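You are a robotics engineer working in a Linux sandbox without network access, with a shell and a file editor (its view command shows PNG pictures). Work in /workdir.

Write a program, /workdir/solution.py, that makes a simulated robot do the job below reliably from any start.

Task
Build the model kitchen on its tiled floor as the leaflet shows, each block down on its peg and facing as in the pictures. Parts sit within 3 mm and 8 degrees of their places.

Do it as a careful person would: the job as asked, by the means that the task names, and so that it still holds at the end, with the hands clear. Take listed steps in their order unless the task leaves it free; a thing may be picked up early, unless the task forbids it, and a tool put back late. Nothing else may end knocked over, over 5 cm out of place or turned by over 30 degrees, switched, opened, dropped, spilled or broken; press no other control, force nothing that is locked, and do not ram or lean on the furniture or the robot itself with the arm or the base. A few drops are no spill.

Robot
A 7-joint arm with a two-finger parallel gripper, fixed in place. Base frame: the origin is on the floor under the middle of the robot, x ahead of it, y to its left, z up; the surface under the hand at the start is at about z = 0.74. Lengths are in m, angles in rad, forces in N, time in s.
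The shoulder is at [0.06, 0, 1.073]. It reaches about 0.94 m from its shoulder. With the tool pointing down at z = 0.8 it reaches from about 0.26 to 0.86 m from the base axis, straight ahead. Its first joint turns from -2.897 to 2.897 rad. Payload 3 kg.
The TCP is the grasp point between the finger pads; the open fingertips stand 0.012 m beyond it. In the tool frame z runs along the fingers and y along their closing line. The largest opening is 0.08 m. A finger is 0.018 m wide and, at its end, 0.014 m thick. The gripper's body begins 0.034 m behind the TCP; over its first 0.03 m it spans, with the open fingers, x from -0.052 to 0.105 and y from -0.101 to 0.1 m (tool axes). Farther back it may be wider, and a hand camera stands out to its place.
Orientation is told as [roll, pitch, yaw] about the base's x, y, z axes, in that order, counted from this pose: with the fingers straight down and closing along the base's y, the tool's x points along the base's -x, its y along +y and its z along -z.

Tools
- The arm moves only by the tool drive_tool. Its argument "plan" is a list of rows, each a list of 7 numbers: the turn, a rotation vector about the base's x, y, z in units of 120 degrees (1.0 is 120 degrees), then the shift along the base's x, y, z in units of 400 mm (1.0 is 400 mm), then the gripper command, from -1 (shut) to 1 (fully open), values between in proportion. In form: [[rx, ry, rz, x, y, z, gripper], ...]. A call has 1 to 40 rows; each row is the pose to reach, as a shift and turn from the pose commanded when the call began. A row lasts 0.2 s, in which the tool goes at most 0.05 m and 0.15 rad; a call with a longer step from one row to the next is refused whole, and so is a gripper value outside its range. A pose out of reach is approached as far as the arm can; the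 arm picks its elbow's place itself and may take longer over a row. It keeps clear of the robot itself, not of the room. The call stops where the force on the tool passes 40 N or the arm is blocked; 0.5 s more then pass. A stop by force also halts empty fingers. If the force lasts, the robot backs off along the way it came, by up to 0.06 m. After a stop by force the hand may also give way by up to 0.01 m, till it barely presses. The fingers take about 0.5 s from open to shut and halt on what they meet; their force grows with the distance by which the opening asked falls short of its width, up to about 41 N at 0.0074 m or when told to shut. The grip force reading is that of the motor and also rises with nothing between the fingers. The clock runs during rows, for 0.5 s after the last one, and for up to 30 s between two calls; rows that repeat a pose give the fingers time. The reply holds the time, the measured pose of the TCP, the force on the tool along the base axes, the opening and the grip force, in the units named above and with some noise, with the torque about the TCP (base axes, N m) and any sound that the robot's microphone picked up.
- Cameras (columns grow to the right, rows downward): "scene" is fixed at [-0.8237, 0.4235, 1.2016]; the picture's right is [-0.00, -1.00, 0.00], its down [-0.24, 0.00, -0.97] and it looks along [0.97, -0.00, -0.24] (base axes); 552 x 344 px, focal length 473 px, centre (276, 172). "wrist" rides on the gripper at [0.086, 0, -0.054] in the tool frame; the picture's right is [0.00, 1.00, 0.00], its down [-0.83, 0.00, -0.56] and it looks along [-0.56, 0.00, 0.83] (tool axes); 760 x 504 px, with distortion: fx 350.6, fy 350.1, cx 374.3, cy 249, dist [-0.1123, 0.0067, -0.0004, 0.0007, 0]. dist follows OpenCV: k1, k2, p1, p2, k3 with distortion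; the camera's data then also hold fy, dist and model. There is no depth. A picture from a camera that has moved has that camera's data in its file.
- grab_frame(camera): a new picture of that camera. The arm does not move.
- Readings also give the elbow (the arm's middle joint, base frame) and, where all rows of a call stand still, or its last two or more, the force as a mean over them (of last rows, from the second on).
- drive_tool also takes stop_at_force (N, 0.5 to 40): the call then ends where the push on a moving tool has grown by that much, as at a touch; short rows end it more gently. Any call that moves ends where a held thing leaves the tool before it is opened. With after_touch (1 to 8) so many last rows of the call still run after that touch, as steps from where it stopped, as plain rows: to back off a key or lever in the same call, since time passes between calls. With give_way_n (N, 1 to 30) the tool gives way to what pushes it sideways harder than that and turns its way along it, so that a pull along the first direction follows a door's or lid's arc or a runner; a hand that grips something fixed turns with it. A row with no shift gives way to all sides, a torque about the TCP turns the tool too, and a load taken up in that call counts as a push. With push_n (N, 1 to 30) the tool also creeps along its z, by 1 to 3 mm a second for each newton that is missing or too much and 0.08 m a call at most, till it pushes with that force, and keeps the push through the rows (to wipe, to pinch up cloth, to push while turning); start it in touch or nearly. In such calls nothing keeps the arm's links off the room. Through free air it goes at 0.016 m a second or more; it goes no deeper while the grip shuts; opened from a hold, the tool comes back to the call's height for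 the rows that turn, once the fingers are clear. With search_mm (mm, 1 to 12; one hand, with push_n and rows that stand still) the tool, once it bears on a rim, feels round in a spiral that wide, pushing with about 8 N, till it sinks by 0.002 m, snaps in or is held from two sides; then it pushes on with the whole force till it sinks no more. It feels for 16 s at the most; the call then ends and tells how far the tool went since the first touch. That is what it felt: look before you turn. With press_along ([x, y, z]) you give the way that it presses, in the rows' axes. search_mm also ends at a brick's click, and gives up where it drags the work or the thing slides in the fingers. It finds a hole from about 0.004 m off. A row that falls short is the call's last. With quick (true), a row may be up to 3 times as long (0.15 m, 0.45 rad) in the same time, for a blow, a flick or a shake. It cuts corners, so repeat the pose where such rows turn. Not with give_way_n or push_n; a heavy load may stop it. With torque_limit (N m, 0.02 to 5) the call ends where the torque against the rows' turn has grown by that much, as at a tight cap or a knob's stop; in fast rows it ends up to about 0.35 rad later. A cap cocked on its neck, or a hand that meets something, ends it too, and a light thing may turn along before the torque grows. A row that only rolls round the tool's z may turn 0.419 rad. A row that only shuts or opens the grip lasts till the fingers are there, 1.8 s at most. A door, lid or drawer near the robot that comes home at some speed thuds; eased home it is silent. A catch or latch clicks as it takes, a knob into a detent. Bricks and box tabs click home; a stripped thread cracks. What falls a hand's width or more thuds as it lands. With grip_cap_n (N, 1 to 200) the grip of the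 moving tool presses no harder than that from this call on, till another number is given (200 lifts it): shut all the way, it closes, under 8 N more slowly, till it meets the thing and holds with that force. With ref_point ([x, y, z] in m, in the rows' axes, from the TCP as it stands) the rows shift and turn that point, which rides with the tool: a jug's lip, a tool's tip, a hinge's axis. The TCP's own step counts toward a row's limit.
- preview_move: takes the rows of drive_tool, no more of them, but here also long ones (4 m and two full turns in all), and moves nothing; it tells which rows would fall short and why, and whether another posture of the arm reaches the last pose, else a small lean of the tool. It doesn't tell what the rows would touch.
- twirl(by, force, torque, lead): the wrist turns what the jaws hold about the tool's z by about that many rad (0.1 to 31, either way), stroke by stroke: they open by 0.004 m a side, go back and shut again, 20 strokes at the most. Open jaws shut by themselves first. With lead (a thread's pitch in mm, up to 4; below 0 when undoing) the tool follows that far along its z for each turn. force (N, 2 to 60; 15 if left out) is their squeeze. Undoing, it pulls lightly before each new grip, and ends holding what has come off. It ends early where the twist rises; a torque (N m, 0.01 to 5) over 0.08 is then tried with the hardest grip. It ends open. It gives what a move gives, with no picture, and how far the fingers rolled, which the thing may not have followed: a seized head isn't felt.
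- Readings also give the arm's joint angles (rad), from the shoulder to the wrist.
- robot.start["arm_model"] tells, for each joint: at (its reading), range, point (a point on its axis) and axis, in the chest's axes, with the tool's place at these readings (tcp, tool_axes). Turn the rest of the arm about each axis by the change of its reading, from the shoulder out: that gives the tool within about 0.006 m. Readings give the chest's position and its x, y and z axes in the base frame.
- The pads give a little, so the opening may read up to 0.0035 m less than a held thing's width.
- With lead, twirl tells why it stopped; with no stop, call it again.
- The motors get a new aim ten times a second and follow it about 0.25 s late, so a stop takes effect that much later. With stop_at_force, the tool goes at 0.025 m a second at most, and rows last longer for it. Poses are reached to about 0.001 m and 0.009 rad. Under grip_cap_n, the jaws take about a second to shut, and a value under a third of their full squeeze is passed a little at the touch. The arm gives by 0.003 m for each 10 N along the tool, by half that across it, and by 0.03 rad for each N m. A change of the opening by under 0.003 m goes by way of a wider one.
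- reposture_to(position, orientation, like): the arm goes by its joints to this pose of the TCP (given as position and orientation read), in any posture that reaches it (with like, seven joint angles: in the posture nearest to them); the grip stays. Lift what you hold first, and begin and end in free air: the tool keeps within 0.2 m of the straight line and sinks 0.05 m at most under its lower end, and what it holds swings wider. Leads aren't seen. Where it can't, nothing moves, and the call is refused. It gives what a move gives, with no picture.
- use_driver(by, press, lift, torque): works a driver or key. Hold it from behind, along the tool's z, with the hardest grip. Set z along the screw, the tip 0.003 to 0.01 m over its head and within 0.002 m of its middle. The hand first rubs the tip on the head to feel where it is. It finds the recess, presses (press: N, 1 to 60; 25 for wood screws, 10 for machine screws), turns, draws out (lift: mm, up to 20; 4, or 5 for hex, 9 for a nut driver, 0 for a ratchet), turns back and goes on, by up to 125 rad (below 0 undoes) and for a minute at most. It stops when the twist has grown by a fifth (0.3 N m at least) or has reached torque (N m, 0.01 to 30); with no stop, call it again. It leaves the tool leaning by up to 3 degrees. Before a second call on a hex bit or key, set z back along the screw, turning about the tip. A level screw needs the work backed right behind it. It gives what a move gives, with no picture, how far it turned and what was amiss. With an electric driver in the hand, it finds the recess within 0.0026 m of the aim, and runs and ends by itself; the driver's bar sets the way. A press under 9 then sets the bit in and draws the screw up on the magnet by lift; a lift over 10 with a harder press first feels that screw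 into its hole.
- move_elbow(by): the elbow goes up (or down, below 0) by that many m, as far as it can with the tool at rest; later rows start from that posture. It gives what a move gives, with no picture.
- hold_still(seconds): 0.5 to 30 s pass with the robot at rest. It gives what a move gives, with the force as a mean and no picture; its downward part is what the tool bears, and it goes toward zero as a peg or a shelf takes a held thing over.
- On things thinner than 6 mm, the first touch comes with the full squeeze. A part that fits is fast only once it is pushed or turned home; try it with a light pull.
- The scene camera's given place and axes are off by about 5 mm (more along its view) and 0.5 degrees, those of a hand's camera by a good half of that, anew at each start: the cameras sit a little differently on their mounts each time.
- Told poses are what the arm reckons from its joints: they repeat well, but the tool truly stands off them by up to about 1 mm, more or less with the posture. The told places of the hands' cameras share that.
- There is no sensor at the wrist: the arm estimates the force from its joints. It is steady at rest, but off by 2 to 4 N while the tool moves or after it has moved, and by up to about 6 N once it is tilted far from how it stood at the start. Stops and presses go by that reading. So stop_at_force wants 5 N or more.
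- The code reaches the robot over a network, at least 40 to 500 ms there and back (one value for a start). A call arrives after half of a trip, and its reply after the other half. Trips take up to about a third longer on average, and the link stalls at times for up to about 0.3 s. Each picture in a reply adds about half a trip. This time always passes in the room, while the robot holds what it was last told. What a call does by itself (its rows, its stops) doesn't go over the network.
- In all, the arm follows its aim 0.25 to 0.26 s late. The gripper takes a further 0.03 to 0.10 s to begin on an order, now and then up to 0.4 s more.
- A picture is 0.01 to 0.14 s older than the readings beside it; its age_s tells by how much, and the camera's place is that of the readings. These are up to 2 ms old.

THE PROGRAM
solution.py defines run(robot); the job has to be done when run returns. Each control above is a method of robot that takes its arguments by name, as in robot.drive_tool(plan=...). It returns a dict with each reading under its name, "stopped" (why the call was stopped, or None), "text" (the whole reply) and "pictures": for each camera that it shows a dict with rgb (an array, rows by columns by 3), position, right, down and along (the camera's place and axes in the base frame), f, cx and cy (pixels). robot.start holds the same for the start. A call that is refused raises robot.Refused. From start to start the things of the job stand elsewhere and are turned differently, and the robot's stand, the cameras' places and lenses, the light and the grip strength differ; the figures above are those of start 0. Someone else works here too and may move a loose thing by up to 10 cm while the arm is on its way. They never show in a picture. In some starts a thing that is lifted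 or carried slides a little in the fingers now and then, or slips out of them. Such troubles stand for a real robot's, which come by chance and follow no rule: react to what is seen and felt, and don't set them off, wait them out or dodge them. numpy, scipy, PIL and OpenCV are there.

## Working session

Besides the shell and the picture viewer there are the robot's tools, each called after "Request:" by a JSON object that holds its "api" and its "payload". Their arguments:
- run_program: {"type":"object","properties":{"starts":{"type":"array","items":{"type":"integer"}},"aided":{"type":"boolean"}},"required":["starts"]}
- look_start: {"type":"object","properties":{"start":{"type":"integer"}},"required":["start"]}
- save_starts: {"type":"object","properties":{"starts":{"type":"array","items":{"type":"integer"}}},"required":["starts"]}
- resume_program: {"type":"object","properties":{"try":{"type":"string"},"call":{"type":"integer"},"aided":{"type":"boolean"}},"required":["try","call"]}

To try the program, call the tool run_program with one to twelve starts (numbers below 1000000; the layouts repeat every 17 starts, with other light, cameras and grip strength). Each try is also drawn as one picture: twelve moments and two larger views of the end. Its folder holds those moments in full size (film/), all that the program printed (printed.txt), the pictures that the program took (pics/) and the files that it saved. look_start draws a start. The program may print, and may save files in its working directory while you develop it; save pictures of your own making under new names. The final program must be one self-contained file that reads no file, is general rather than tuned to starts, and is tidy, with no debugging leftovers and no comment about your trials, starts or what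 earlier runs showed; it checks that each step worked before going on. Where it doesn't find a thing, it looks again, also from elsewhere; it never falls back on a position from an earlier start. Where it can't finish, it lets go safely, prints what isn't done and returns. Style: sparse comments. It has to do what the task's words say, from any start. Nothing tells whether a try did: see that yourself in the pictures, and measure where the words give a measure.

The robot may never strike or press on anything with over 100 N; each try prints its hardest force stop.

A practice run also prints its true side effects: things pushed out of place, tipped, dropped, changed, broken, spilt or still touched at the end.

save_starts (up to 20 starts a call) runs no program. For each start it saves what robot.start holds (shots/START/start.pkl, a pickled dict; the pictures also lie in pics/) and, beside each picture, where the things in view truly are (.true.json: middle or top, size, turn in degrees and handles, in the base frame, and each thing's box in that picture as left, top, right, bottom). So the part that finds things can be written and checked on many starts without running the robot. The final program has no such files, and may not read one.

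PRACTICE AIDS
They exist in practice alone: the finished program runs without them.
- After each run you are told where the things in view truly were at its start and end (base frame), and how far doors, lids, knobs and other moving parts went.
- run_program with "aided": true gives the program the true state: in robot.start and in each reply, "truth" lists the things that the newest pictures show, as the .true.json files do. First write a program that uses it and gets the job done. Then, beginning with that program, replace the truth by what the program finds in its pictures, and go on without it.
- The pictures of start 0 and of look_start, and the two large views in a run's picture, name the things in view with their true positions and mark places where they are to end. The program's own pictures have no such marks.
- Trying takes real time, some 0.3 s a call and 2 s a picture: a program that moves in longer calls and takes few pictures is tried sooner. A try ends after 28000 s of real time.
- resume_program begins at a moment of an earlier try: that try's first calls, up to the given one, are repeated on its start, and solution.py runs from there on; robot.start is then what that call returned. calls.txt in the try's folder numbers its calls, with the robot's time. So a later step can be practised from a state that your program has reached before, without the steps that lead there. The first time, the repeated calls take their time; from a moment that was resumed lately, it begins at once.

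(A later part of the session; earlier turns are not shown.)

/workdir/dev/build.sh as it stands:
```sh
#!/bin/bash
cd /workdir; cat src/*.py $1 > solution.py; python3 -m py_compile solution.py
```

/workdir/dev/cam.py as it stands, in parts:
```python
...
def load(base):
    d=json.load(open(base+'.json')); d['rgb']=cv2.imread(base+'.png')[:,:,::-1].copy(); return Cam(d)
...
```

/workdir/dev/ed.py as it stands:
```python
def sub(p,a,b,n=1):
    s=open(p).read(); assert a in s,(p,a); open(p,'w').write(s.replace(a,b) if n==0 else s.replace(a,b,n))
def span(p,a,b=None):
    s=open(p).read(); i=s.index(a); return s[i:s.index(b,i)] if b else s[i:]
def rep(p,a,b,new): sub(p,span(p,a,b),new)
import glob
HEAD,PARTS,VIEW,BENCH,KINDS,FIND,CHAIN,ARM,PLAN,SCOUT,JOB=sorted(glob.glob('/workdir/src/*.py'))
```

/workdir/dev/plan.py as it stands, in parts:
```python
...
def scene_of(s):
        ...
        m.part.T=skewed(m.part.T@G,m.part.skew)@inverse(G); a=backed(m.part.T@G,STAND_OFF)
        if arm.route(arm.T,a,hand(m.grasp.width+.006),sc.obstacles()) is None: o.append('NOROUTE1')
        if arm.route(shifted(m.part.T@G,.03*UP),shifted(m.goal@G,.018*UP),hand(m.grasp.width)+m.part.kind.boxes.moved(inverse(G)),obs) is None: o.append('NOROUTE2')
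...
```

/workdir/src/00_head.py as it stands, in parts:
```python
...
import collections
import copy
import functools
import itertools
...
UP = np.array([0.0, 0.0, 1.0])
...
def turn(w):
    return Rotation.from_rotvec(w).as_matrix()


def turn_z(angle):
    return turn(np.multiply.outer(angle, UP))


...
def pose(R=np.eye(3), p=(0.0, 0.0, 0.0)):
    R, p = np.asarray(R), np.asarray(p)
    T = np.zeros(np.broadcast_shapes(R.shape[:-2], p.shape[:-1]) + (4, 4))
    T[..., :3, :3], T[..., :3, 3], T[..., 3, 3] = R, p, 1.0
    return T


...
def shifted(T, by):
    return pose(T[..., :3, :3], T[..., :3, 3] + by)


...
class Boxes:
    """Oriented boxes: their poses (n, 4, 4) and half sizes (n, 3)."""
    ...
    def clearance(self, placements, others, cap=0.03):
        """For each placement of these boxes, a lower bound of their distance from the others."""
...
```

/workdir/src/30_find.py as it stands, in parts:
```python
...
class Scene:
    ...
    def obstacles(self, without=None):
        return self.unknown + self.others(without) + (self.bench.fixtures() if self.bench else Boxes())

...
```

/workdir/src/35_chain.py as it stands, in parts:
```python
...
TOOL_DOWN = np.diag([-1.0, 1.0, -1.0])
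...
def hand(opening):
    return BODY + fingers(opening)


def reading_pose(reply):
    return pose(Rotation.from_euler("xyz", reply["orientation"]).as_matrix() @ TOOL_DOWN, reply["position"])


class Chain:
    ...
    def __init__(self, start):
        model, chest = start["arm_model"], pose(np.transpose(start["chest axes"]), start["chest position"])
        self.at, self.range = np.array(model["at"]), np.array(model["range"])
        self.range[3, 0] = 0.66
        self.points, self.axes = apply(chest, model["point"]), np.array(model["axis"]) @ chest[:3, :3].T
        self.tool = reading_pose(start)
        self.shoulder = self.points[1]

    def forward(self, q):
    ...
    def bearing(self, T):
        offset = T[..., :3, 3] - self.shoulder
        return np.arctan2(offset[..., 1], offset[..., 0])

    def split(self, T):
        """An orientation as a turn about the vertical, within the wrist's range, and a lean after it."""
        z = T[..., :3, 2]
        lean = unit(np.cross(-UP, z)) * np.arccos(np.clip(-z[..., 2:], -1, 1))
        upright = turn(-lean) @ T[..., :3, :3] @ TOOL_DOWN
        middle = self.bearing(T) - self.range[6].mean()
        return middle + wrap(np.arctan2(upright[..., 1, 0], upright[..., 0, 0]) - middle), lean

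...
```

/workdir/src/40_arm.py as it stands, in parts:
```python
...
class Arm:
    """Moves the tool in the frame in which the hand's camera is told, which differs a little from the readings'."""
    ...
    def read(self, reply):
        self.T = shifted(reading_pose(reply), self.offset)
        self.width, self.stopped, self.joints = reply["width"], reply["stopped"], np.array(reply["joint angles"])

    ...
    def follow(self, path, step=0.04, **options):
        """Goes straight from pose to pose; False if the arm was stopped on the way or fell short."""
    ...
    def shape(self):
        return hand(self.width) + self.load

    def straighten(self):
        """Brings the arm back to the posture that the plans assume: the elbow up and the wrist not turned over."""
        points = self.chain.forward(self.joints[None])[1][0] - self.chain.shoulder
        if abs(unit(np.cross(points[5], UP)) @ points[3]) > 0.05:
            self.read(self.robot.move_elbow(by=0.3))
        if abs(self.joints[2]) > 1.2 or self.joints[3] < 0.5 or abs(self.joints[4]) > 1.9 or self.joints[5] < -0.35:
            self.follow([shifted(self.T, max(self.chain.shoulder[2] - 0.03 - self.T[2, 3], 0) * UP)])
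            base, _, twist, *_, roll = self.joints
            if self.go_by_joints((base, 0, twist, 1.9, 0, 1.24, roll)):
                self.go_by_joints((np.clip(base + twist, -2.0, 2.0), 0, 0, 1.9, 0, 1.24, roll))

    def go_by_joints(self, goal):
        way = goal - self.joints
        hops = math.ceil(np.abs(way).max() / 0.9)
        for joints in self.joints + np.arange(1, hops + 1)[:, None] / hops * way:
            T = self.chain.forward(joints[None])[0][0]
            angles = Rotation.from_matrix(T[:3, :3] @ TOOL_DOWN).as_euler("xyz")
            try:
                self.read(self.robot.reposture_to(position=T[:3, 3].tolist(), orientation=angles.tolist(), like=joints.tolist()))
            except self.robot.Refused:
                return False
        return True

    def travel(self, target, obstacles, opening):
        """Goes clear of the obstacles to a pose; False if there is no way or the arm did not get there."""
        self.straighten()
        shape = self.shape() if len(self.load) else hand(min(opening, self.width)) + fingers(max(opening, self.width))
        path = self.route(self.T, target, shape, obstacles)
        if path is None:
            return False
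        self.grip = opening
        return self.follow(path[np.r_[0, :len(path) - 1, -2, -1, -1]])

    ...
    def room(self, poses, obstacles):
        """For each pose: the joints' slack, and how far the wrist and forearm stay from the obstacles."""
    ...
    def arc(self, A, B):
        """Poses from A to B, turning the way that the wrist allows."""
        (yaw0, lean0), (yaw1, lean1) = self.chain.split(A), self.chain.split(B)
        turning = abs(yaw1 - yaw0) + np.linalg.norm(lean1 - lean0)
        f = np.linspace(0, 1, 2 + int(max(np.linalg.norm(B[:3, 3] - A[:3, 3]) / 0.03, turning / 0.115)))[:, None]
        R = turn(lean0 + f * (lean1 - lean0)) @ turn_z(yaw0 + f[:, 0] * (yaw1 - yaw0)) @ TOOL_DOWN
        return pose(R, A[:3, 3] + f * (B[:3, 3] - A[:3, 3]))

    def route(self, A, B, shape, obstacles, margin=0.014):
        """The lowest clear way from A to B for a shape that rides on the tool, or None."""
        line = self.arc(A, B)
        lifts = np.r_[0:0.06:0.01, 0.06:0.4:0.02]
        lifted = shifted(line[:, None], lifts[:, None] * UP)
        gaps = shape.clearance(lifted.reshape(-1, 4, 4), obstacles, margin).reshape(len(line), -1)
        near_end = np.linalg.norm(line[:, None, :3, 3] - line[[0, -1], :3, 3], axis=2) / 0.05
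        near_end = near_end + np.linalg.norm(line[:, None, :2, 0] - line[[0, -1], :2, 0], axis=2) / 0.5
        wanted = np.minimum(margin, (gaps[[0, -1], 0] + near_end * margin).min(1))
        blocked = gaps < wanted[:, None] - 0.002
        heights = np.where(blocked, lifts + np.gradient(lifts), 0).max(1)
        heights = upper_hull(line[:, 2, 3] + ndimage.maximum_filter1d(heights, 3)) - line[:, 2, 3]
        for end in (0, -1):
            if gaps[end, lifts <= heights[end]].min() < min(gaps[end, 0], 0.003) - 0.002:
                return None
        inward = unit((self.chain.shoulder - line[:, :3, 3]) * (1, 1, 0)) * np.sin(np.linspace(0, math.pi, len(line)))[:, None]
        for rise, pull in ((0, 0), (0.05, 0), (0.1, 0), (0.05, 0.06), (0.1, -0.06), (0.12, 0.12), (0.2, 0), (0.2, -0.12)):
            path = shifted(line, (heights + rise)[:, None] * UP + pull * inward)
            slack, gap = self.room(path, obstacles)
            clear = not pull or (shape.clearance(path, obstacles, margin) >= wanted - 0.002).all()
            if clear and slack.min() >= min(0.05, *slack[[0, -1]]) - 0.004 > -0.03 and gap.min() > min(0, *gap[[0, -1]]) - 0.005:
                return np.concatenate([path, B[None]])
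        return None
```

Request:
{"api": "resume_program", "payload": {"try": "015_start37", "call": 68}}

```text
start 37: the program ran to its end; ended at 212 s after 6 calls; force stops 0; side effects: model hob unit is still touched; picture: runs/019_start37/film.png
truly, at the start (base frame, m): model floor middle [0.402, 0.232, 0.76], turned -45.0 degrees; wide drawer block middle [0.12, 0.311, 0.773], turned -45.0 degrees; hob worktop block middle [0.086, 0.458, 0.758], turned -170.0 degrees; splashback block middle [0.163, 0.438, 0.77], turned 42.0 degrees; cooker hood block middle [0.173, 0.693, 0.751], turned 64.0 degrees; low drawer block middle [0.324, 0.641, 0.759], turned 155.0 degrees; double oven block middle [0.385, 0.584, 0.778], turned -180.0 degrees; top cupboard block middle [0.157, 0.503, 0.772], turned 104.0 degrees; tall larder block middle [0.711, 0.237, 0.813], turned -133.0 degrees; low drawer block middle [0.221, 0.357, 0.769], turned 67.0 degrees; coffee machine block middle [0.105, 0.646, 0.76], turned -27.0 degrees; top cupboard block middle [0.319, 0.448, 0.772], turned 137.0 degrees; tall larder block middle [0.84, 0.122, 0.813], turned 0.0 degrees; tall fridge block middle [0.73, 0.04, 0.823], turned -59.0 degrees; island unit block middle [0.629, -0.096, 0.778], turned 31.0 degrees; island unit block middle [0.627, 0.248, 0.778], turned -65.0 degrees
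truly, at the end (base frame, m): model floor middle [0.402, 0.232, 0.76], turned -45.0 degrees; wide drawer block middle [0.283, -0.118, 0.914], turned 86.0 degrees; hob worktop block middle [0.086, 0.458, 0.758], turned -170.0 degrees; splashback block middle [0.163, 0.438, 0.77], turned 42.0 degrees; cooker hood block middle [0.173, 0.693, 0.751], turned 64.0 degrees; low drawer block middle [0.324, 0.641, 0.759], turned 155.0 degrees; double oven block middle [0.385, 0.584, 0.778], turned -180.0 degrees; top cupboard block middle [0.157, 0.503, 0.772], turned 104.0 degrees; tall larder block middle [0.711, 0.237, 0.813], turned -133.0 degrees; low drawer block middle [0.221, 0.357, 0.769], turned 67.0 degrees; coffee machine block middle [0.105, 0.646, 0.76], turned -27.0 degrees; top cupboard block middle [0.319, 0.448, 0.772], turned 137.0 degrees; tall larder block middle [0.84, 0.122, 0.813], turned 0.0 degrees; tall fridge block middle [0.73, 0.04, 0.823], turned -59.0 degrees; island unit block middle [0.629, -0.096, 0.778], turned 31.0 degrees; island unit block middle [0.627, 0.248, 0.778], turned -65.0 degrees
at [ 0.962 -0.737  0.684  2.737 -0.133  1.173 -0.75 ] [0.1175 0.3079 1.043 ] fk [ 0.29660982 -0.16482213  0.93466491]
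1 [ 0.96  0.    0.68  1.9   0.    1.24 -0.75] [0.139 0.136 0.865] [-0.32  0.5  -1.69] it found no way there; nothing moved
0.7 [ 0.96 -0.22  0.68  2.15 -0.04  1.22 -0.75] [0.196 0.052 0.886] [-0.11  0.46 -1.59] it found no way there; nothing moved
0.5 [ 0.96 -0.37  0.68  2.32 -0.07  1.21 -0.75] [ 0.231 -0.007  0.901] [ 0.02  0.43 -1.55] it found no way there; nothing moved
0.3 [ 0.96 -0.52  0.68  2.49 -0.09  1.19 -0.75] [ 0.262 -0.068  0.916] [ 0.14  0.4  -1.53] it found no way there; nothing moved
0.15 ok [ 0.96 -0.63  0.68  2.61 -0.11  1.18 -0.75] [-1.508, -0.956, 0.899, 3.033, 1.117, 1.381, 0.07] [0.2808, -0.1159, 0.9265] t: 211.6
position: [0.2808, -0.1159, 0.9265]
orientation: [0.224, 0.375, -1.534]
contact_force: [-0.2, -0.6, -0.1]
ft_torque: [-0.15, -0.03, -0.13]
width: 0.0399
grip_force: 23.7
joint angles: [-1.508, -0.956, 0.899, 3.033, 1.117, 1.381, 0.07]
elbow: [0.11, 0.232, 1.2969]
chest position: [-0.0001, 0
```

```bash
cd /workdir; python3 - <<'EOF'
exec(open('dev/lib.py').read())
import pickle
for s in (0,3,7):
    st=pickle.load(open(f'shots/{s}/start.pkl','rb')); m=st['arm_model']
    print({k:v for k,v in m.items() if k in('tcp','tool_axes','at')}, st['position'], st['chest position'], st['joint angles'])
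    print(np.round(reading_pose(st),4))
EOF
cat /tmp/plan_out.txt
```

```text
{'at': [0.7292, -0.24784, 0.01361, 2.50821, 0.00419, 0.88069, 0.7395], 'tcp': [0.3835, 0.2972, -0.061], 'tool_axes': [[-1.0, -0.0003, -0.0004], [-0.0003, 1.0, 0.0003], [0.0005, 0.0003, -1.0]]} [0.3835, 0.2971, 1.0121] [-0.0, 0.0, 1.0732] [0.73, -0.248, 0.014, 2.508, 0.003, 0.881, 0.74]
[[-1.      0.      0.      0.3835]
 [ 0.      1.      0.      0.2971]
 [ 0.      0.     -1.      1.0121]
 [ 0.      0.      0.      1.    ]]
{'at': [-0.05445, -0.26616, -0.06702, 2.5679, -0.02356, 0.83898, -0.10332], 'tcp': [0.4825, -0.0515, -0.0756], 'tool_axes': [[-1.0, -0.0001, -0.0004], [-0.0001, 1.0, 0.0], [0.0004, 0.0, -1.0]]} [0.4824, -0.0514, 0.9971] [-0.0001, -0.0001, 1.073] [-0.054, -0.265, -0.066, 2.567, -0.024, 0.84, -0.103]
[[-1.      0.      0.      0.4824]
 [ 0.      1.      0.     -0.0514]
 [ 0.      0.     -1.      0.9971]
 [ 0.      0.      0.      1.    ]]
{'at': [0.39008, -0.42691, 0.0082, 2.44276, 0.00384, 1.12591, 0.39567], 'tcp': [0.4418, 0.161, 0.024], 'tool_axes': [[-1.0, -0.0003, 0.0], [-0.0003, 1.0, 0.0], [0.0, 0.0, -1.0]]} [0.4418, 0.1609, 1.0971] [0.0001, -0.0001, 1.0729] [0.391, -0.428, 0.009, 2.443, 0.003, 1.126, 0.396]
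[[-1.      0.      0.      0.4418]
 [ 0.      1.      0.      0.1609]
 [ 0.      0.     -1.      1.0971]
 [ 0.      0.      0.      1.    ]]
```

```bash
cd /workdir; cat > /tmp/ed1.py <<'EOF'
exec(open('/workdir/dev/ed.py').read())
sub(CHAIN, "self.tool = reading_pose(start)", 'self.tool = chest @ pose(np.transpose(model["tool_axes"]), model["tcp"])')
EOF
python3 /tmp/ed1.py; cat > dev/e10.py <<'EOF'


def run(robot):
    arm = Arm(robot)
    print('before', arm.joints, arm.T[:3, 3])
    go = arm.go_by_joints
    def traced(goal):
        r = go(goal); print(np.round(goal, 2), r, np.round(arm.joints, 2), np.round(arm.T[:3, 3], 3), arm.stopped); return r
    arm.go_by_joints = traced
    arm.grip = 0.0
    arm.straighten()
    print('after', arm.joints, arm.T[:3, 3], arm.width)
EOF
dev/build.sh dev/e10.py; cat /tmp/plan_out.txt
```

```text
(no output)
```

Request:
{"api": "resume_program", "payload": {"try": "015_start37", "call": 68}}

```text
start 37: the program ran to its end; ended at 220 s after 6 calls; force stops 0; side effects: model hob unit is still touched; picture: runs/020_start37/film.png
truly, at the start (base frame, m): model floor middle [0.402, 0.232, 0.76], turned -45.0 degrees; wide drawer block middle [0.12, 0.311, 0.773], turned -45.0 degrees; hob worktop block middle [0.086, 0.458, 0.758], turned -170.0 degrees; splashback block middle [0.163, 0.438, 0.77], turned 42.0 degrees; cooker hood block middle [0.173, 0.693, 0.751], turned 64.0 degrees; low drawer block middle [0.324, 0.641, 0.759], turned 155.0 degrees; double oven block middle [0.385, 0.584, 0.778], turned -180.0 degrees; top cupboard block middle [0.157, 0.503, 0.772], turned 104.0 degrees; tall larder block middle [0.711, 0.237, 0.813], turned -133.0 degrees; low drawer block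 middle [0.221, 0.357, 0.769], turned 67.0 degrees; coffee machine block middle [0.105, 0.646, 0.76], turned -27.0 degrees; top cupboard block middle [0.319, 0.448, 0.772], turned 137.0 degrees; tall larder block middle [0.84, 0.122, 0.813], turned 0.0 degrees; tall fridge block middle [0.73, 0.04, 0.823], turned -59.0 degrees; island unit block middle [0.629, -0.096, 0.778], turned 31.0 degrees; island unit block middle [0.627, 0.248, 0.778], turned -65.0 degrees
truly, at the end (base frame, m): model floor middle [0.402, 0.232, 0.76], turned -45.0 degrees; wide drawer block middle [-0.063, 0.554, 1.124], turned -75.0 degrees; hob worktop block middle [0.086, 0.458, 0.758], turned -170.0 degrees; splashback block middle [0.163, 0.438, 0.77], turned 42.0 degrees; cooker hood block middle [0.173, 0.693, 0.751], turned 64.0 degrees; low drawer block middle [0.324, 0.641, 0.759], turned 155.0 degrees; double oven block middle [0.385, 0.584, 0.778], turned -180.0 degrees; top cupboard block middle [0.157, 0.503, 0.772], turned 104.0 degrees; tall larder block middle [0.711, 0.237, 0.813], turned -133.0 degrees; low drawer block middle [0.221, 0.357, 0.769], turned 67.0 degrees; coffee machine block middle [0.105, 0.646, 0.76], turned -27.0 degrees; top cupboard block middle [0.319, 0.448, 0.772], turned 137.0 degrees; tall larder block middle [0.84, 0.122, 0.813], turned 0.0 degrees; tall fridge block middle [0.73, 0.04, 0.823], turned -59.0 degrees; island unit block middle [0.629, -0.096, 0.778], turned 31.0 degrees; island unit block middle [0.627, 0.248, 0.778], turned -65.0 degrees
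before [-0.162 -0.384  1.871  2.841 -0.339  0.475 -0.278] [0.1176 0.3077 0.8111]
[-0.61  0.    2.4   1.9   0.    1.24 -0.05] True [-0.5   0.    2.29  1.9  -0.    1.24 -0.05] [-0.062  0.548  1.136] None
[ 1.79  0.    0.    1.9   0.    1.24 -0.05] True [-0.5   0.    2.29  1.9   0.    1.24 -0.05] [-0.062  0.547  1.136] None
after [-0.496  0.     2.286  1.901  0.     1.241 -0.051] [-0.0615  0.5472  1.1358] 0.0399
```

```bash
cd /workdir; cat > dev/e10.py <<'EOF'


def run(robot):
    arm = Arm(robot)
    arm.grip = 0.0
    arm.read(robot.move_elbow(by=0.3))
    arm.follow([shifted(arm.T, max(arm.chain.shoulder[2] - 0.03 - arm.T[2, 3], 0) * UP)])
    def go(joints):
        joints = np.array(joints, float)
        T = arm.chain.forward(joints[None])[0][0]
        angles = Rotation.from_matrix(T[:3, :3] @ TOOL_DOWN).as_euler("xyz")
        try:
            r = robot.reposture_to(position=T[:3, 3].tolist(), orientation=angles.tolist(), like=joints.tolist()); arm.read(r)
            print(np.round(joints, 2), 'ok', np.round(arm.joints, 2), np.round(arm.T[:3, 3], 3), r['t'])
        except robot.Refused as e:
            print(np.round(joints, 2), e)
    base, _, twist, *_, roll = arm.joints
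    b = base + twist
    go((base, 0, twist, 1.9, 0, 1.24, roll))
    go((b, 0, 0, 1.9, 0, 1.24, roll))
    go((b, 0.15, 0, 1.75, 0, 1.24, roll))
    go((b, 0.3, 0, 1.6, 0, 1.24, roll))
    go((b, -0.3, 0, 2.2, 0, 1.24, roll))
EOF
dev/build.sh dev/e10.py; cat /tmp/plan_out.txt
```

```text
(no output)
```

Request:
{"api": "resume_program", "payload": {"try": "015_start37", "call": 68}}

```text
start 37: the program ran to its end; ended at 215 s after 7 calls; force stops 0; side effects: model hob unit is still touched; picture: runs/021_start37/film.png
truly, at the start (base frame, m): model floor middle [0.402, 0.232, 0.76], turned -45.0 degrees; wide drawer block middle [0.12, 0.311, 0.773], turned -45.0 degrees; hob worktop block middle [0.086, 0.458, 0.758], turned -170.0 degrees; splashback block middle [0.163, 0.438, 0.77], turned 42.0 degrees; cooker hood block middle [0.173, 0.693, 0.751], turned 64.0 degrees; low drawer block middle [0.324, 0.641, 0.759], turned 155.0 degrees; double oven block middle [0.385, 0.584, 0.778], turned -180.0 degrees; top cupboard block middle [0.157, 0.503, 0.772], turned 104.0 degrees; tall larder block middle [0.711, 0.237, 0.813], turned -133.0 degrees; low drawer block middle [0.221, 0.357, 0.769], turned 67.0 degrees; coffee machine block middle [0.105, 0.646, 0.76], turned -27.0 degrees; top cupboard block middle [0.319, 0.448, 0.772], turned 137.0 degrees; tall larder block middle [0.84, 0.122, 0.813], turned 0.0 degrees; tall fridge block middle [0.73, 0.04, 0.823], turned -59.0 degrees; island unit block middle [0.629, -0.096, 0.778], turned 31.0 degrees; island unit block middle [0.627, 0.248, 0.778], turned -65.0 degrees
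truly, at the end (base frame, m): model floor middle [0.402, 0.232, 0.76], turned -45.0 degrees; wide drawer block middle [-0.062, 0.554, 1.125], turned -75.0 degrees; hob worktop block middle [0.086, 0.458, 0.758], turned -170.0 degrees; splashback block middle [0.163, 0.438, 0.77], turned 42.0 degrees; cooker hood block middle [0.173, 0.693, 0.751], turned 64.0 degrees; low drawer block middle [0.324, 0.641, 0.759], turned 155.0 degrees; double oven block middle [0.385, 0.584, 0.778], turned -180.0 degrees; top cupboard block middle [0.157, 0.503, 0.772], turned 104.0 degrees; tall larder block middle [0.711, 0.237, 0.813], turned -133.0 degrees; low drawer block middle [0.221, 0.357, 0.769], turned 67.0 degrees; coffee machine block middle [0.105, 0.646, 0.76], turned -27.0 degrees; top cupboard block middle [0.319, 0.448, 0.772], turned 137.0 degrees; tall larder block middle [0.84, 0.122, 0.813], turned 0.0 degrees; tall fridge block middle [0.73, 0.04, 0.823], turned -59.0 degrees; island unit block middle [0.629, -0.096, 0.778], turned 31.0 degrees; island unit block middle [0.627, 0.248, 0.778], turned -65.0 degrees
[-0.62  0.    2.4   1.9   0.    1.24 -0.06] ok [-0.5   0.    2.29  1.9   0.    1.24 -0.06] [-0.061  0.548  1.137] 209.5
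[ 1.79  0.    0.    1.9   0.    1.24 -0.06] ok [-0.5   0.    2.29  1.9   0.    1.24 -0.06] [-0.06   0.548  1.137] 214.8
[ 1.79  0.15  0.    1.75  0.    1.24 -0.06] it found no way there; nothing moved
[ 1.79  0.3   0.    1.6   0.    1.24 -0.06] it found no way there; nothing moved
[ 1.79 -0.3   0.    2.2   0.    1.24 -0.06] it found no way there; nothing moved
```

```bash
cd /workdir; cat > /tmp/ed1.py <<'EOF'
exec(open('/workdir/dev/ed.py').read())
rep(ARM, "            base, _, twist, *_, roll = self.joints", "    def go_by_joints", '''            base, lean, twist, *_, roll = self.joints
            lean, bend = math.copysign(0.4, lean), 1.55
            if self.go_by_joints((base, lean, twist, bend, 0, math.pi - bend - lean * math.cos(twist), roll)):
                self.go_by_joints((np.clip(base + twist, -2.0, 2.0), lean, 0, bend, 0, math.pi - bend - lean, roll))

''')
EOF
python3 /tmp/ed1.py; cat > dev/e10.py <<'EOF'


def run(robot):
    arm = Arm(robot)
    class R:
        Refused = robot.Refused
        drive_tool, move_elbow = robot.drive_tool, robot.move_elbow
        def reposture_to(**k):
            try: r = robot.reposture_to(**k)
            except robot.Refused as e: print('   ', np.round(k['like'], 2), e); raise
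            print('   ', np.round(k['like'], 2), np.round(r['joint angles'], 2), r['position'], r['t']); return r
    arm.robot = R
    print('before', arm.joints, arm.T[:3, 3])
    arm.grip = 0.0
    arm.straighten()
    print('after', arm.joints, arm.T[:3, 3], arm.width)
    for lean in (-0.4,):
        arm.go_by_joints((arm.joints[0], lean, 0, 1.55, 0, 2, 0))
        arm.go_by_joints((-0.5, lean, 1.9, 1.55, 0, 1.5, 0))
        print('twisted')
        arm.straighten()
        print('after', arm.joints, arm.T[:3, 3], arm.width)
EOF
dev/build.sh dev/e10.py; cat /tmp/plan_out.txt
```

```text
(no output)
```

Request:
{"api": "resume_program", "payload": {"try": "015_start37", "call": 68}}

```text
start 37: the program ran to its end; ended at 227 s after 15 calls; force stops 0; side effects: model hob unit is still touched; picture: runs/022_start37/film.png
truly, at the start (base frame, m): model floor middle [0.402, 0.232, 0.76], turned -45.0 degrees; wide drawer block middle [0.12, 0.311, 0.773], turned -45.0 degrees; hob worktop block middle [0.086, 0.458, 0.758], turned -170.0 degrees; splashback block middle [0.163, 0.438, 0.77], turned 42.0 degrees; cooker hood block middle [0.173, 0.693, 0.751], turned 64.0 degrees; low drawer block middle [0.324, 0.641, 0.759], turned 155.0 degrees; double oven block middle [0.385, 0.584, 0.778], turned -180.0 degrees; top cupboard block middle [0.157, 0.503, 0.772], turned 104.0 degrees; tall larder block middle [0.711, 0.237, 0.813], turned -133.0 degrees; low drawer block middle [0.221, 0.357, 0.769], turned 67.0 degrees; coffee machine block middle [0.105, 0.646, 0.76], turned -27.0 degrees; top cupboard block middle [0.319, 0.448, 0.772], turned 137.0 degrees; tall larder block middle [0.84, 0.122, 0.813], turned 0.0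 degrees; tall fridge block middle [0.73, 0.04, 0.823], turned -59.0 degrees; island unit block middle [0.629, -0.096, 0.778], turned 31.0 degrees; island unit block middle [0.627, 0.248, 0.778], turned -65.0 degrees
truly, at the end (base frame, m): model floor middle [0.402, 0.232, 0.76], turned -45.0 degrees; wide drawer block middle [0.058, 0.648, 1.121], turned -88.0 degrees; hob worktop block middle [0.086, 0.458, 0.758], turned -170.0 degrees; splashback block middle [0.163, 0.438, 0.77], turned 42.0 degrees; cooker hood block middle [0.173, 0.693, 0.751], turned 64.0 degrees; low drawer block middle [0.324, 0.641, 0.759], turned 155.0 degrees; double oven block middle [0.385, 0.584, 0.778], turned -180.0 degrees; top cupboard block middle [0.157, 0.503, 0.772], turned 104.0 degrees; tall larder block middle [0.711, 0.237, 0.813], turned -133.0 degrees; low drawer block middle [0.221, 0.357, 0.769], turned 67.0 degrees; coffee machine block middle [0.105, 0.646, 0.76], turned -27.0 degrees; top cupboard block middle [0.319, 0.448, 0.772], turned 137.0 degrees; tall larder block middle [0.84, 0.122, 0.813], turned 0.0 degrees; tall fridge block middle [0.73, 0.04, 0.823], turned -59.0 degrees; island unit block middle [0.629, -0.096, 0.778], turned 31.0 degrees; island unit block middle [0.627, 0.248, 0.778], turned -65.0 degrees
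before [-0.162 -0.384  1.871  2.841 -0.339  0.475 -0.278] [0.1176 0.3077 0.8111]
    [-0.61  0.58  2.4   2.1  -0.43  1.77 -0.05] [-0.57  0.61  2.38  2.1  -0.45  1.78 -0.02] [0.0939, 0.3834, 1.1974] 209.2
    [-0.61  0.4   2.4   1.55  0.    1.89 -0.05] [-0.55  0.42  2.37  1.55 -0.03  1.89 -0.03] [0.0358, 0.4204, 1.3822] 210.9
    [ 0.23  0.41  1.58  1.55 -0.02  1.66 -0.03] [ 0.23  0.39  1.56  1.55  0.01  1.65 -0.05] [0.0125, 0.5431, 1.2521] 213.1
    [ 1.01  0.41  0.79  1.55 -0.01  1.42 -0.04] [ 1.01  0.41  0.78  1.55 -0.01  1.42 -0.04] [-0.0438, 0.6162, 1.1093] 215.2
    [ 1.79  0.4   0.    1.55  0.    1.19 -0.05] [ 1.81  0.4  -0.02  1.55  0.    1.19 -0.06] [-0.086, 0.6583, 1.0599] 217.3
after [ 1.806  0.4   -0.019  1.55   0.005  1.192 -0.056] [-0.086   0.6583  1.0599] 0.0399
    [ 1.81 -0.4   0.    1.55  0.    2.    0.  ] it found no way there; nothing moved
    [ 1.04  0.13  0.62  1.55  0.    1.29 -0.04] [ 1.04  0.13  0.62  1.55  0.    1.29 -0.04] [0.0198, 0.6297, 1.239] 219.6
    [ 0.27 -0.13  1.26  1.55  0.    1.4  -0.02] [ 0.3  -0.12  1.24  1.55 -0.01  1.4  -0.01] [0.0542, 0.5828, 1.315] 221.6
    [-0.5  -0.4   1.9   1.55  0.    1.5   0.  ] [-0.48 -0.42  1.86  1.55  0.03  1.5  -0.02] [0.0992, 0.5948, 1.1929] 223.7
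twisted
    [-0.76 -0.4   2.27  1.55  0.    1.34  0.12] [-0.78 -0.39  2.3   1.55 -0.02  1.34  0.13] [0.0542, 0.6415, 1.1325] 227.0
    [-0.02 -0.39  1.53  1.55 -0.01  1.55  0.13] it found no way there; nothing moved
after [-0.782 -0.389  2.3    1.55  -0.016  1.335  0.131] [0.0542 0.6415 1.1325] 0.0399
```

```bash
cd /workdir; cat > /tmp/ed1.py <<'EOF'
exec(open('/workdir/dev/ed.py').read())
rep(ARM, "            base, lean, twist, *_, roll = self.joints", "    def travel(", '''            base, _, twist, *_, roll = self.joints
            self.go_by_joints((base, 0.4, twist, 1.5, 0, 1.64 - 0.4 * math.cos(twist), roll))
            self.go_by_joints((np.clip(base + twist, -2.0, 2.0), 0.4, 0, 1.5, 0, 1.24, roll))

    def go_by_joints(self, goal):
        way = goal - self.joints
        hops = math.ceil(np.abs(way).max() / 0.9)
        for joints in self.joints + np.arange(1, hops + 1)[:, None] / hops * way:
            T = self.chain.forward(joints[None])[0][0]
            angles = Rotation.from_matrix(T[:3, :3] @ TOOL_DOWN).as_euler("xyz")
            with contextlib.suppress(self.robot.Refused):
                self.read(self.robot.reposture_to(position=T[:3, 3].tolist(), orientation=angles.tolist(), like=joints.tolist()))

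''')
sub(HEAD, "import copy\n", "import contextlib\nimport copy\n")
EOF
python3 /tmp/ed1.py; cat > dev/e10.py <<'EOF'


def run(robot):
    arm = Arm(robot)
    class R:
        Refused = robot.Refused
        drive_tool, move_elbow = robot.drive_tool, robot.move_elbow
        def reposture_to(**k):
            try: r = robot.reposture_to(**k)
            except robot.Refused as e: print('   ', np.round(k['like'], 2), e); raise
            if R.say: print('   ', np.round(r['joint angles'], 1), r['position'][2])
            return r
    arm.robot = R
    arm.grip = 0.0; R.say = 0
    arm.straighten()
    print('after', arm.joints, arm.T[:3, 3], arm.width)
    for q in ((-0.5, -0.4, 1.9, 1.55, 0, 1.5, 0), (1.5, -0.3, -1.7, 2.0, 0.3, 1.2, 0), (2.0, 0.4, -2.2, 2.3, 0.3, 1.2, 1), (0, 0.5, 0, 1.5, 2.2, -0.5, 1)):
        R.say = 0
        arm.go_by_joints(q)
        print('twisted', arm.joints); R.say = 1
        arm.straighten()
        print('after', arm.joints, arm.T[:3, 3], arm.width)
EOF
dev/build.sh dev/e10.py; cat /tmp/plan_out.txt
```

```text
17 89s ! isl>(258,90):6.3/0/0 spl:3.4/15/15 isl>(189,-69):0.7/15/15 isl>(-180,-79):9.3/16/30 islP:7.7/0/0 isl:4.6/0/0 sca>(228,100):5.5/19/30
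18 88s ! isl>(-589,-69):6.8/0/0 hob>(-509,20)P:9.7/15/15 lar>(220,100):1.5/30/30 isl>(60,-49):6.7/0/0 islP:6.0/0/0 isl>(300,-19):1.8/4/15 isl:4.4/0/0 tap:3.6/15/15 sca>(230,50):6.1/30/30
19 63s wid>(2,0):2.7/30/41 low>(-277,-39):1.8/13/30 fri>(542,-79):5.4/15/15 fri:4.2/30/60 isl>(62,-49):6.5/0/0 islP:6.1/0/0 isl>(-247,110)P:15.1/15/15 isl:4.0/0/0 sca>(232,80):4.3/15/15
20 71s ! isl>(251,-39):7.0/0/0 hoo>(-388,-79):7.5/0/0 hoo>(-398,-79):3.6/30/60 ove>(-118,160):1.7/0/0 cof>(-388,160):3.2/45/45 isl>(251,100):1.3/15/15 isl>(-188,-49):9.2/0/0 islP:8.1/0/0 isl>(401,-69):1.9/0/0 isl:4.1/0/0 tap>(381,20):9.5/0/0 tap>(381,20):5.1/30/42 sca:5.0/17/0 NOROUTE1
21 76s ! isl>(240,-39):5.6/0/0 hob:3.1/0/0 ove>(-259,50):3.5/27/45 spl>(540,-89):10.8/0/0 spl>(90,-49):4.8/30/60 fri>(510,60):2.7/15/67 lar>(190,40):2.0/7/45 lar>(540,-39)SKEW:8.8/30/30 isl>(70,-49):6.8/0/0 islP:6.3/0/0 isl:4.0/0/0 tap>(220,100):4.0/15/15 sca>(230,120):4.2/10/15
22 59s ! isl>(-571,-89):7.4/0/0 ! sca>(178,-79):5.0/0/0 low>(-191,-29):1.7/0/0 cof>(-351,130):1.5/15/15 isl>(28,-9):7.1/0/0 islP:5.6/0/0 isl>(288,70):1.9/1/15 isl:4.4/0/0 tap:4.9/15/15
23 63s low>(367,-80)SKEW:4.8/15/15 isl>(67,-52):7.1/15/15 islP:6.2/0/0 isl>(-302,-34):1.9/2/15 isl:4.5/0/0
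24 71s ! isl>(240,20)P:15.2/0/0 ! tap>(160,-79)H:4.6/0/0 low>(-119,150):1.5/0/0 low>(100,-29):3.4/15/15 ove>(-349,70):7.2/0/0 ove>(-349,70):2.8/30/60 isl>(300,130):0.8/0/0 isl>(70,-49):8.0/30/30 islP:6.3/0/0 isl:4.0/0/0 sca:5.5/15/15
25 88s ! isl>(-259,80)P:14.8/0/0 spl>(-599,-70):9.4/0/0 spl:5.4/45/45 ove>(-389,-19):5.0/15/15 isl>(60,-39):6.6/0/0 islP:6.1/0/0 isl:4.7/0/0 sca>(260,-79):6.2/15/15
26 110s ! isl>(-561,60):7.5/0/0 ove>(-91,160):1.2/0/0 low>(-271,120):1.2/0/0 low>(-191,-59):1.4/15/15 spl>(498,-80):10.7/15/15 spl:5.3/45/45 isl>(368,69):2.0/17/30 lar>(518,-80):8.6/15/15 lar>(258,60):2.3/30/60 isl>(68,-49):6.7/0/0 islP:6.3/0/0 isl:4.4/0/0 sca>(228,40):4.0/15/15
27 68s ! isl>(-329,-20):5.9/0/0 cof:3.1/30/30 lar>(99,170):1.7/13/45 isl>(70,-49):6.9/0/0 islP:6.3/0/0 isl>(260,50):2.2/12/30 isl:4.0/0/0 tap>(259,60)H:8.4/30/30
28 80s ! isl>(-281,150)P:17.0/19/30 low:4.4/30/30 ove>(-191,-9):2.9/15/15 cof:3.4/45/45 cup>(-81,170):1.0/12/30 fri>(588,-49):6.1/30/30 fri>(408,30):2.7/30/60 lar>(88,170):1.7/21/60 isl>(68,-49):6.7/0/0 islP:6.3/0/0 isl>(238,120):1.9/15/15 isl:4.1/0/0 sca>(228,-69):4.4/12/15
29 62s ! isl>(-542,-40):6.6/0/0 low>(-412,0):1.5/0/0 isl>(237,130):0.8/0/0 isl>(27,-9):6.8/0/0 islP:5.5/0/0 isl:4.4/0/0 sca>(277,-39):3.4/0/0
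30 57s ! isl>(540,-79):6.6/0/0 ove>(-409,-49):4.6/45/45 isl>(90,-49):8.3/15/15 islP:6.8/0/0 isl:4.4/0/0 tap>(370,110):10.3/15/15 tap>(330,60):4.9/30/42
31 71s ! isl>(-250,110)P:13.9/0/0 low>(-140,150):2.5/22/15 cup>(-380,100):3.2/45/45 isl>(289,60):1.0/15/15 fri>(-380,-29):10.2/45/45 fri>(-290,-59):2.1/30/60 isl>(29,-9):6.4/0/0 islP:5.7/0/0 isl:4.4/0/0 sca>(229,130):5.4/30/30
32 67s low>(-210,-19):1.5/15/15 lar>(559,-79):7.4/15/15 lar:3.5/30/60 isl>(69,-49):8.3/13/0 islP:6.3/0/0 isl>(299,-19):1.6/0/0 isl>(218,70)P:16.2/15/15 isl:4.0/0/0 tap:3.2/0/0
33 78s ! isl>(-560,-79):6.7/0/0 low>(-110,160):1.0/0/0 hoo>(-190,-29):4.8/15/62 isl>(-210,-59):1.0/15/15 isl>(99,-49):8.1/30/30 islP:7.1/0/0 isl:4.4/0/0 tap>(359,-69):10.1/0/0 tap:6.1/45/45
```

Request:
{"api": "resume_program", "payload": {"try": "015_start37", "call": 68}}

```text
start 37: the program ran to its end; ended at 267 s after 35 calls; force stops 0; side effects: model hob unit is still touched; picture: runs/023_start37/film.png
truly, at the start (base frame, m): model floor middle [0.402, 0.232, 0.76], turned -45.0 degrees; wide drawer block middle [0.12, 0.311, 0.773], turned -45.0 degrees; hob worktop block middle [0.086, 0.458, 0.758], turned -170.0 degrees; splashback block middle [0.163, 0.438, 0.77], turned 42.0 degrees; cooker hood block middle [0.173, 0.693, 0.751], turned 64.0 degrees; low drawer block middle [0.324, 0.641, 0.759], turned 155.0 degrees; double oven block middle [0.385, 0.584, 0.778], turned -180.0 degrees; top cupboard block middle [0.157, 0.503, 0.772], turned 104.0 degrees; tall larder block middle [0.711, 0.237, 0.813], turned -133.0 degrees; low drawer block middle [0.221, 0.357, 0.769], turned 67.0 degrees; coffee machine block middle [0.105, 0.646, 0.76], turned -27.0 degrees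; top cupboard block middle [0.319, 0.448, 0.772], turned 137.0 degrees; tall larder block middle [0.84, 0.122, 0.813], turned 0.0 degrees; tall fridge block middle [0.73, 0.04, 0.823], turned -59.0 degrees; island unit block middle [0.629, -0.096, 0.778], turned 31.0 degrees; island unit block middle [0.627, 0.248, 0.778], turned -65.0 degrees
truly, at the end (base frame, m): model floor middle [0.402, 0.232, 0.76], turned -45.0 degrees; wide drawer block middle [0.864, -0.12, 1.162], turned 36.0 degrees; hob worktop block middle [0.086, 0.458, 0.758], turned -170.0 degrees; splashback block middle [0.163, 0.438, 0.77], turned 42.0 degrees; cooker hood block middle [0.173, 0.693, 0.751], turned 64.0 degrees; low drawer block middle [0.324, 0.641, 0.759], turned 155.0 degrees; double oven block middle [0.385, 0.584, 0.778], turned -180.0 degrees; top cupboard block middle [0.157, 0.503, 0.772], turned 104.0 degrees; tall larder block middle [0.711, 0.237, 0.813], turned -133.0 degrees; low drawer block middle [0.221, 0.357, 0.769], turned 67.0 degrees; coffee machine block middle [0.105, 0.646, 0.76], turned -27.0 degrees; top cupboard block middle [0.319, 0.448, 0.772], turned 137.0 degrees; tall larder block middle [0.84, 0.122, 0.813], turned 0.0 degrees; tall fridge block middle [0.73, 0.04, 0.823], turned -59.0 degrees; island unit block middle [0.629, -0.096, 0.778], turned 31.0 degrees; island unit block middle [0.627, 0.248, 0.778], turned -65.0 degrees
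after [ 1.747  0.4    0.052  1.501 -0.017  1.241 -0.044] [-0.0872  0.6611  1.0797] 0.0399
twisted [-0.476 -0.424  1.859  1.555  0.028  1.494 -0.017]
    [-0.7  0.4  2.3  1.5 -0.   1.9  0.1] 1.3849
    [0.  0.4 1.5 1.5 0.  1.7 0.1] 1.2573
    [ 0.8  0.4  0.7  1.5 -0.   1.5  0.1] 1.1243
    [ 1.5  0.4  0.   1.5 -0.   1.2  0.1] 1.0795
after [ 1.485  0.4    0.038  1.499 -0.017  1.243  0.138] [0.0975 0.6762 1.0795] 0.0399
twisted [ 1.485 -0.328 -1.674  2.002  0.269  1.19   0.024]
    [ 1.5  0.4 -1.8  1.5  0.   1.7 -0. ] 1.3076
    [ 0.6  0.4 -0.8  1.5 -0.   1.5 -0. ] 1.1464
    [-0.2  0.4 -0.   1.5  0.   1.2 -0. ] 1.0793
after [-0.215  0.396 -0.007  1.506  0.005  1.234 -0.044] [ 0.7209 -0.1478  1.0793] 0.0399
twisted [ 1.913  0.45  -2.129  2.295  0.354  1.22   0.949]
    [ 2.1  0.4 -2.4  1.5  0.1  2.   1. ] 1.4006
    [ 1.4  0.4 -1.6  1.5  0.   1.7  1.1] 1.2641
    [ 0.6  0.4 -0.8  1.5  0.   1.5  1.1] 1.1223
    [-0.2  0.4 -0.   1.5  0.   1.2  1.1] 1.079
after [-0.157  0.4   -0.014  1.501  0.003  1.239  1.096] [ 0.728  -0.1141  1.079 ] 0.0399
    [ 0.   0.5  0.   1.5  2.2 -0.5  1. ] it found no way there; nothing moved
twisted [-0.07   0.468  0.019  1.499  1.459  0.073  1.03 ]
after [-0.07   0.468  0.019  1.499  1.459  0.073  1.03 ] [ 0.8565 -0.1155  1.1707] 0.0399
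```

```bash
cd /workdir; sed -i 's/np.clip(base + twist, -2.0, 2.0)/np.clip(base + twist, -1.6, 1.6)/' src/40_arm.py
sed "s/o.append('NOROUTE1')/o.append('NOROUTE1'); pickle.dump((arm.T,a,m.grasp.width,sc.obstacles().poses,sc.obstacles().halves),open('\/tmp\/nr.pkl','wb'))/" dev/plan.py > /tmp/plan2.py; python3 - <<'EOF'
s=open('/tmp/plan2.py').read()
s=s.replace("if arm.route(arm.T,a,hand(m.grasp.width+.006),sc.obstacles()) is None: o.append('NOROUTE1'); pickle.dump(","if arm.route(arm.T,a,hand(m.grasp.width+.006),sc.obstacles()) is None: pickle.dump(")
open('/tmp/plan2.py','w').write(s)
EOF
python3 /tmp/plan2.py 20 | cut -c1-100; cat > /tmp/t.py <<'EOF'
exec(open('dev/plan.py').read().split("if __name__=='__main__':\n  for")[0])
sc,arm=scene_of(20)
A,B,w,P,H=pickle.load(open('/tmp/nr.pkl','rb')); obs=Boxes(P,H); shape=hand(w+.006)
line=arm.arc(A,B)
print(np.round(A,2),np.round(B,2))
for rise in (0,.05,.1,.2):
    s,g=arm.room(shifted(line,rise*UP),obs); print(rise,np.round(s,2),np.round(g.min(),3))
print(np.round(shape.clearance(line,obs,.014),3))
for e in (0,-1): print(np.round(shape.clearance(shifted(line[e],np.arange(0,.2,.02)[:,None]*UP),obs,.014),3))
EOF
python3 /tmp/t.py
```

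```text
20 134s ! isl>(251,-39):7.0/0/0 hoo>(-388,-79):7.5/0/0 hoo>(-398,-79):3.6/30/60 ove>(-118,160):1.7/0
[[ 0.71  0.71 -0.    0.37]
 [ 0.71 -0.71 -0.    0.17]
 [-0.    0.   -1.    0.9 ]
 [ 0.    0.    0.    1.  ]] [[ 0.96  0.18 -0.19  0.81]
 [ 0.22 -0.95  0.22 -0.03]
 [-0.15 -0.26 -0.96  0.82]
 [ 0.    0.    0.    1.  ]]
0 [ 0.17  0.18  0.12  0.07  0.04  0.01 -0.01 -0.02 -0.03 -0.03 -0.02 -0.01  0.01  0.03  0.05  0.08  0.11  0.12] 0.117
0.05 [ 0.2   0.18  0.14  0.09  0.06  0.03  0.01  0.   -0.01 -0.01 -0.    0.01  0.02  0.04  0.06  0.09  0.12  0.13] 0.161
0.1 [0.24 0.19 0.14 0.11 0.08 0.05 0.03 0.02 0.01 0.01 0.02 0.03 0.04 0.06 0.08 0.1  0.14 0.08] 0.207
0.2 [ 0.24  0.19  0.16  0.12  0.1   0.08  0.06  0.05  0.05  0.05  0.05  0.06  0.07  0.09  0.11  0.14  0.17 -1.  ] 0.205
[ 0.014  0.014  0.014  0.014  0.014  0.014  0.007 -0.001  0.004  0.014  0.014  0.014  0.014  0.014  0.014  0.014  0.014  0.014]
[0.014 0.014 0.014 0.014 0.014 0.014 0.014 0.014 0.014 0.014]
[0.014 0.014 0.014 0.014 0.014 0.014 0.014 0.014 0.014 0.014]
```

```bash
cd /workdir; cat > /tmp/ed1.py <<'EOF'
exec(open('/workdir/dev/ed.py').read())
rep(ARM, "        R = turn(lean0 + f * (lean1 - lean0))", "    def route(", '''        line = pose(p=A[:3, 3] + f * (B[:3, 3] - A[:3, 3]))
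        bearings = self.chain.bearing(line)
        yaws = bearings + np.linspace(yaw0 - bearings[0], yaw1 - bearings[-1], len(f))
        return line @ pose(turn(lean0 + f * (lean1 - lean0)) @ turn_z(yaws) @ TOOL_DOWN)

''')
EOF
python3 /tmp/ed1.py; echo "print(arm.route(A,B,shape,obs) is not None)" >> /tmp/t.py; python3 /tmp/t.py | tail -9; grep -c "route" runs/015_*/log.txt
```

```text
 [ 0.    0.    0.    1.  ]]
0 [0.17 0.21 0.18 0.15 0.13 0.11 0.09 0.08 0.08 0.07 0.08 0.08 0.08 0.09 0.1  0.11 0.13 0.12] 0.118
0.05 [0.2  0.21 0.19 0.17 0.15 0.13 0.12 0.11 0.1  0.1  0.09 0.1  0.1  0.11 0.11 0.12 0.14 0.13] 0.161
0.1 [0.24 0.22 0.2  0.18 0.17 0.15 0.14 0.13 0.12 0.11 0.11 0.11 0.12 0.12 0.13 0.14 0.15 0.08] 0.207
0.2 [ 0.24  0.22  0.21  0.2   0.19  0.18  0.17  0.16  0.15  0.15  0.15  0.15  0.15  0.15  0.16  0.17  0.19 -1.  ] 0.205
[ 0.014  0.014  0.014  0.014  0.014  0.011  0.003 -0.001  0.003  0.014  0.014  0.014  0.014  0.014  0.014  0.014  0.014  0.014]
[0.014 0.014 0.014 0.014 0.014 0.014 0.014 0.014 0.014 0.014]
[0.014 0.014 0.014 0.014 0.014 0.014 0.014 0.014 0.014 0.014]
True
runs/015_start35/log.txt:0
runs/015_start37/log.txt:0
runs/015_start40/log.txt:0
runs/015_start41/log.txt:0
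runs/015_start42/log.txt:0
runs/015_start44/log.txt:0
runs/015_start45/log.txt:0
runs/015_start47/log.txt:0
```

```bash
cd /workdir; dev/build.sh dev/logger.py; cp solution.py dev/solution_024.txt
```

```text
(no output)
```

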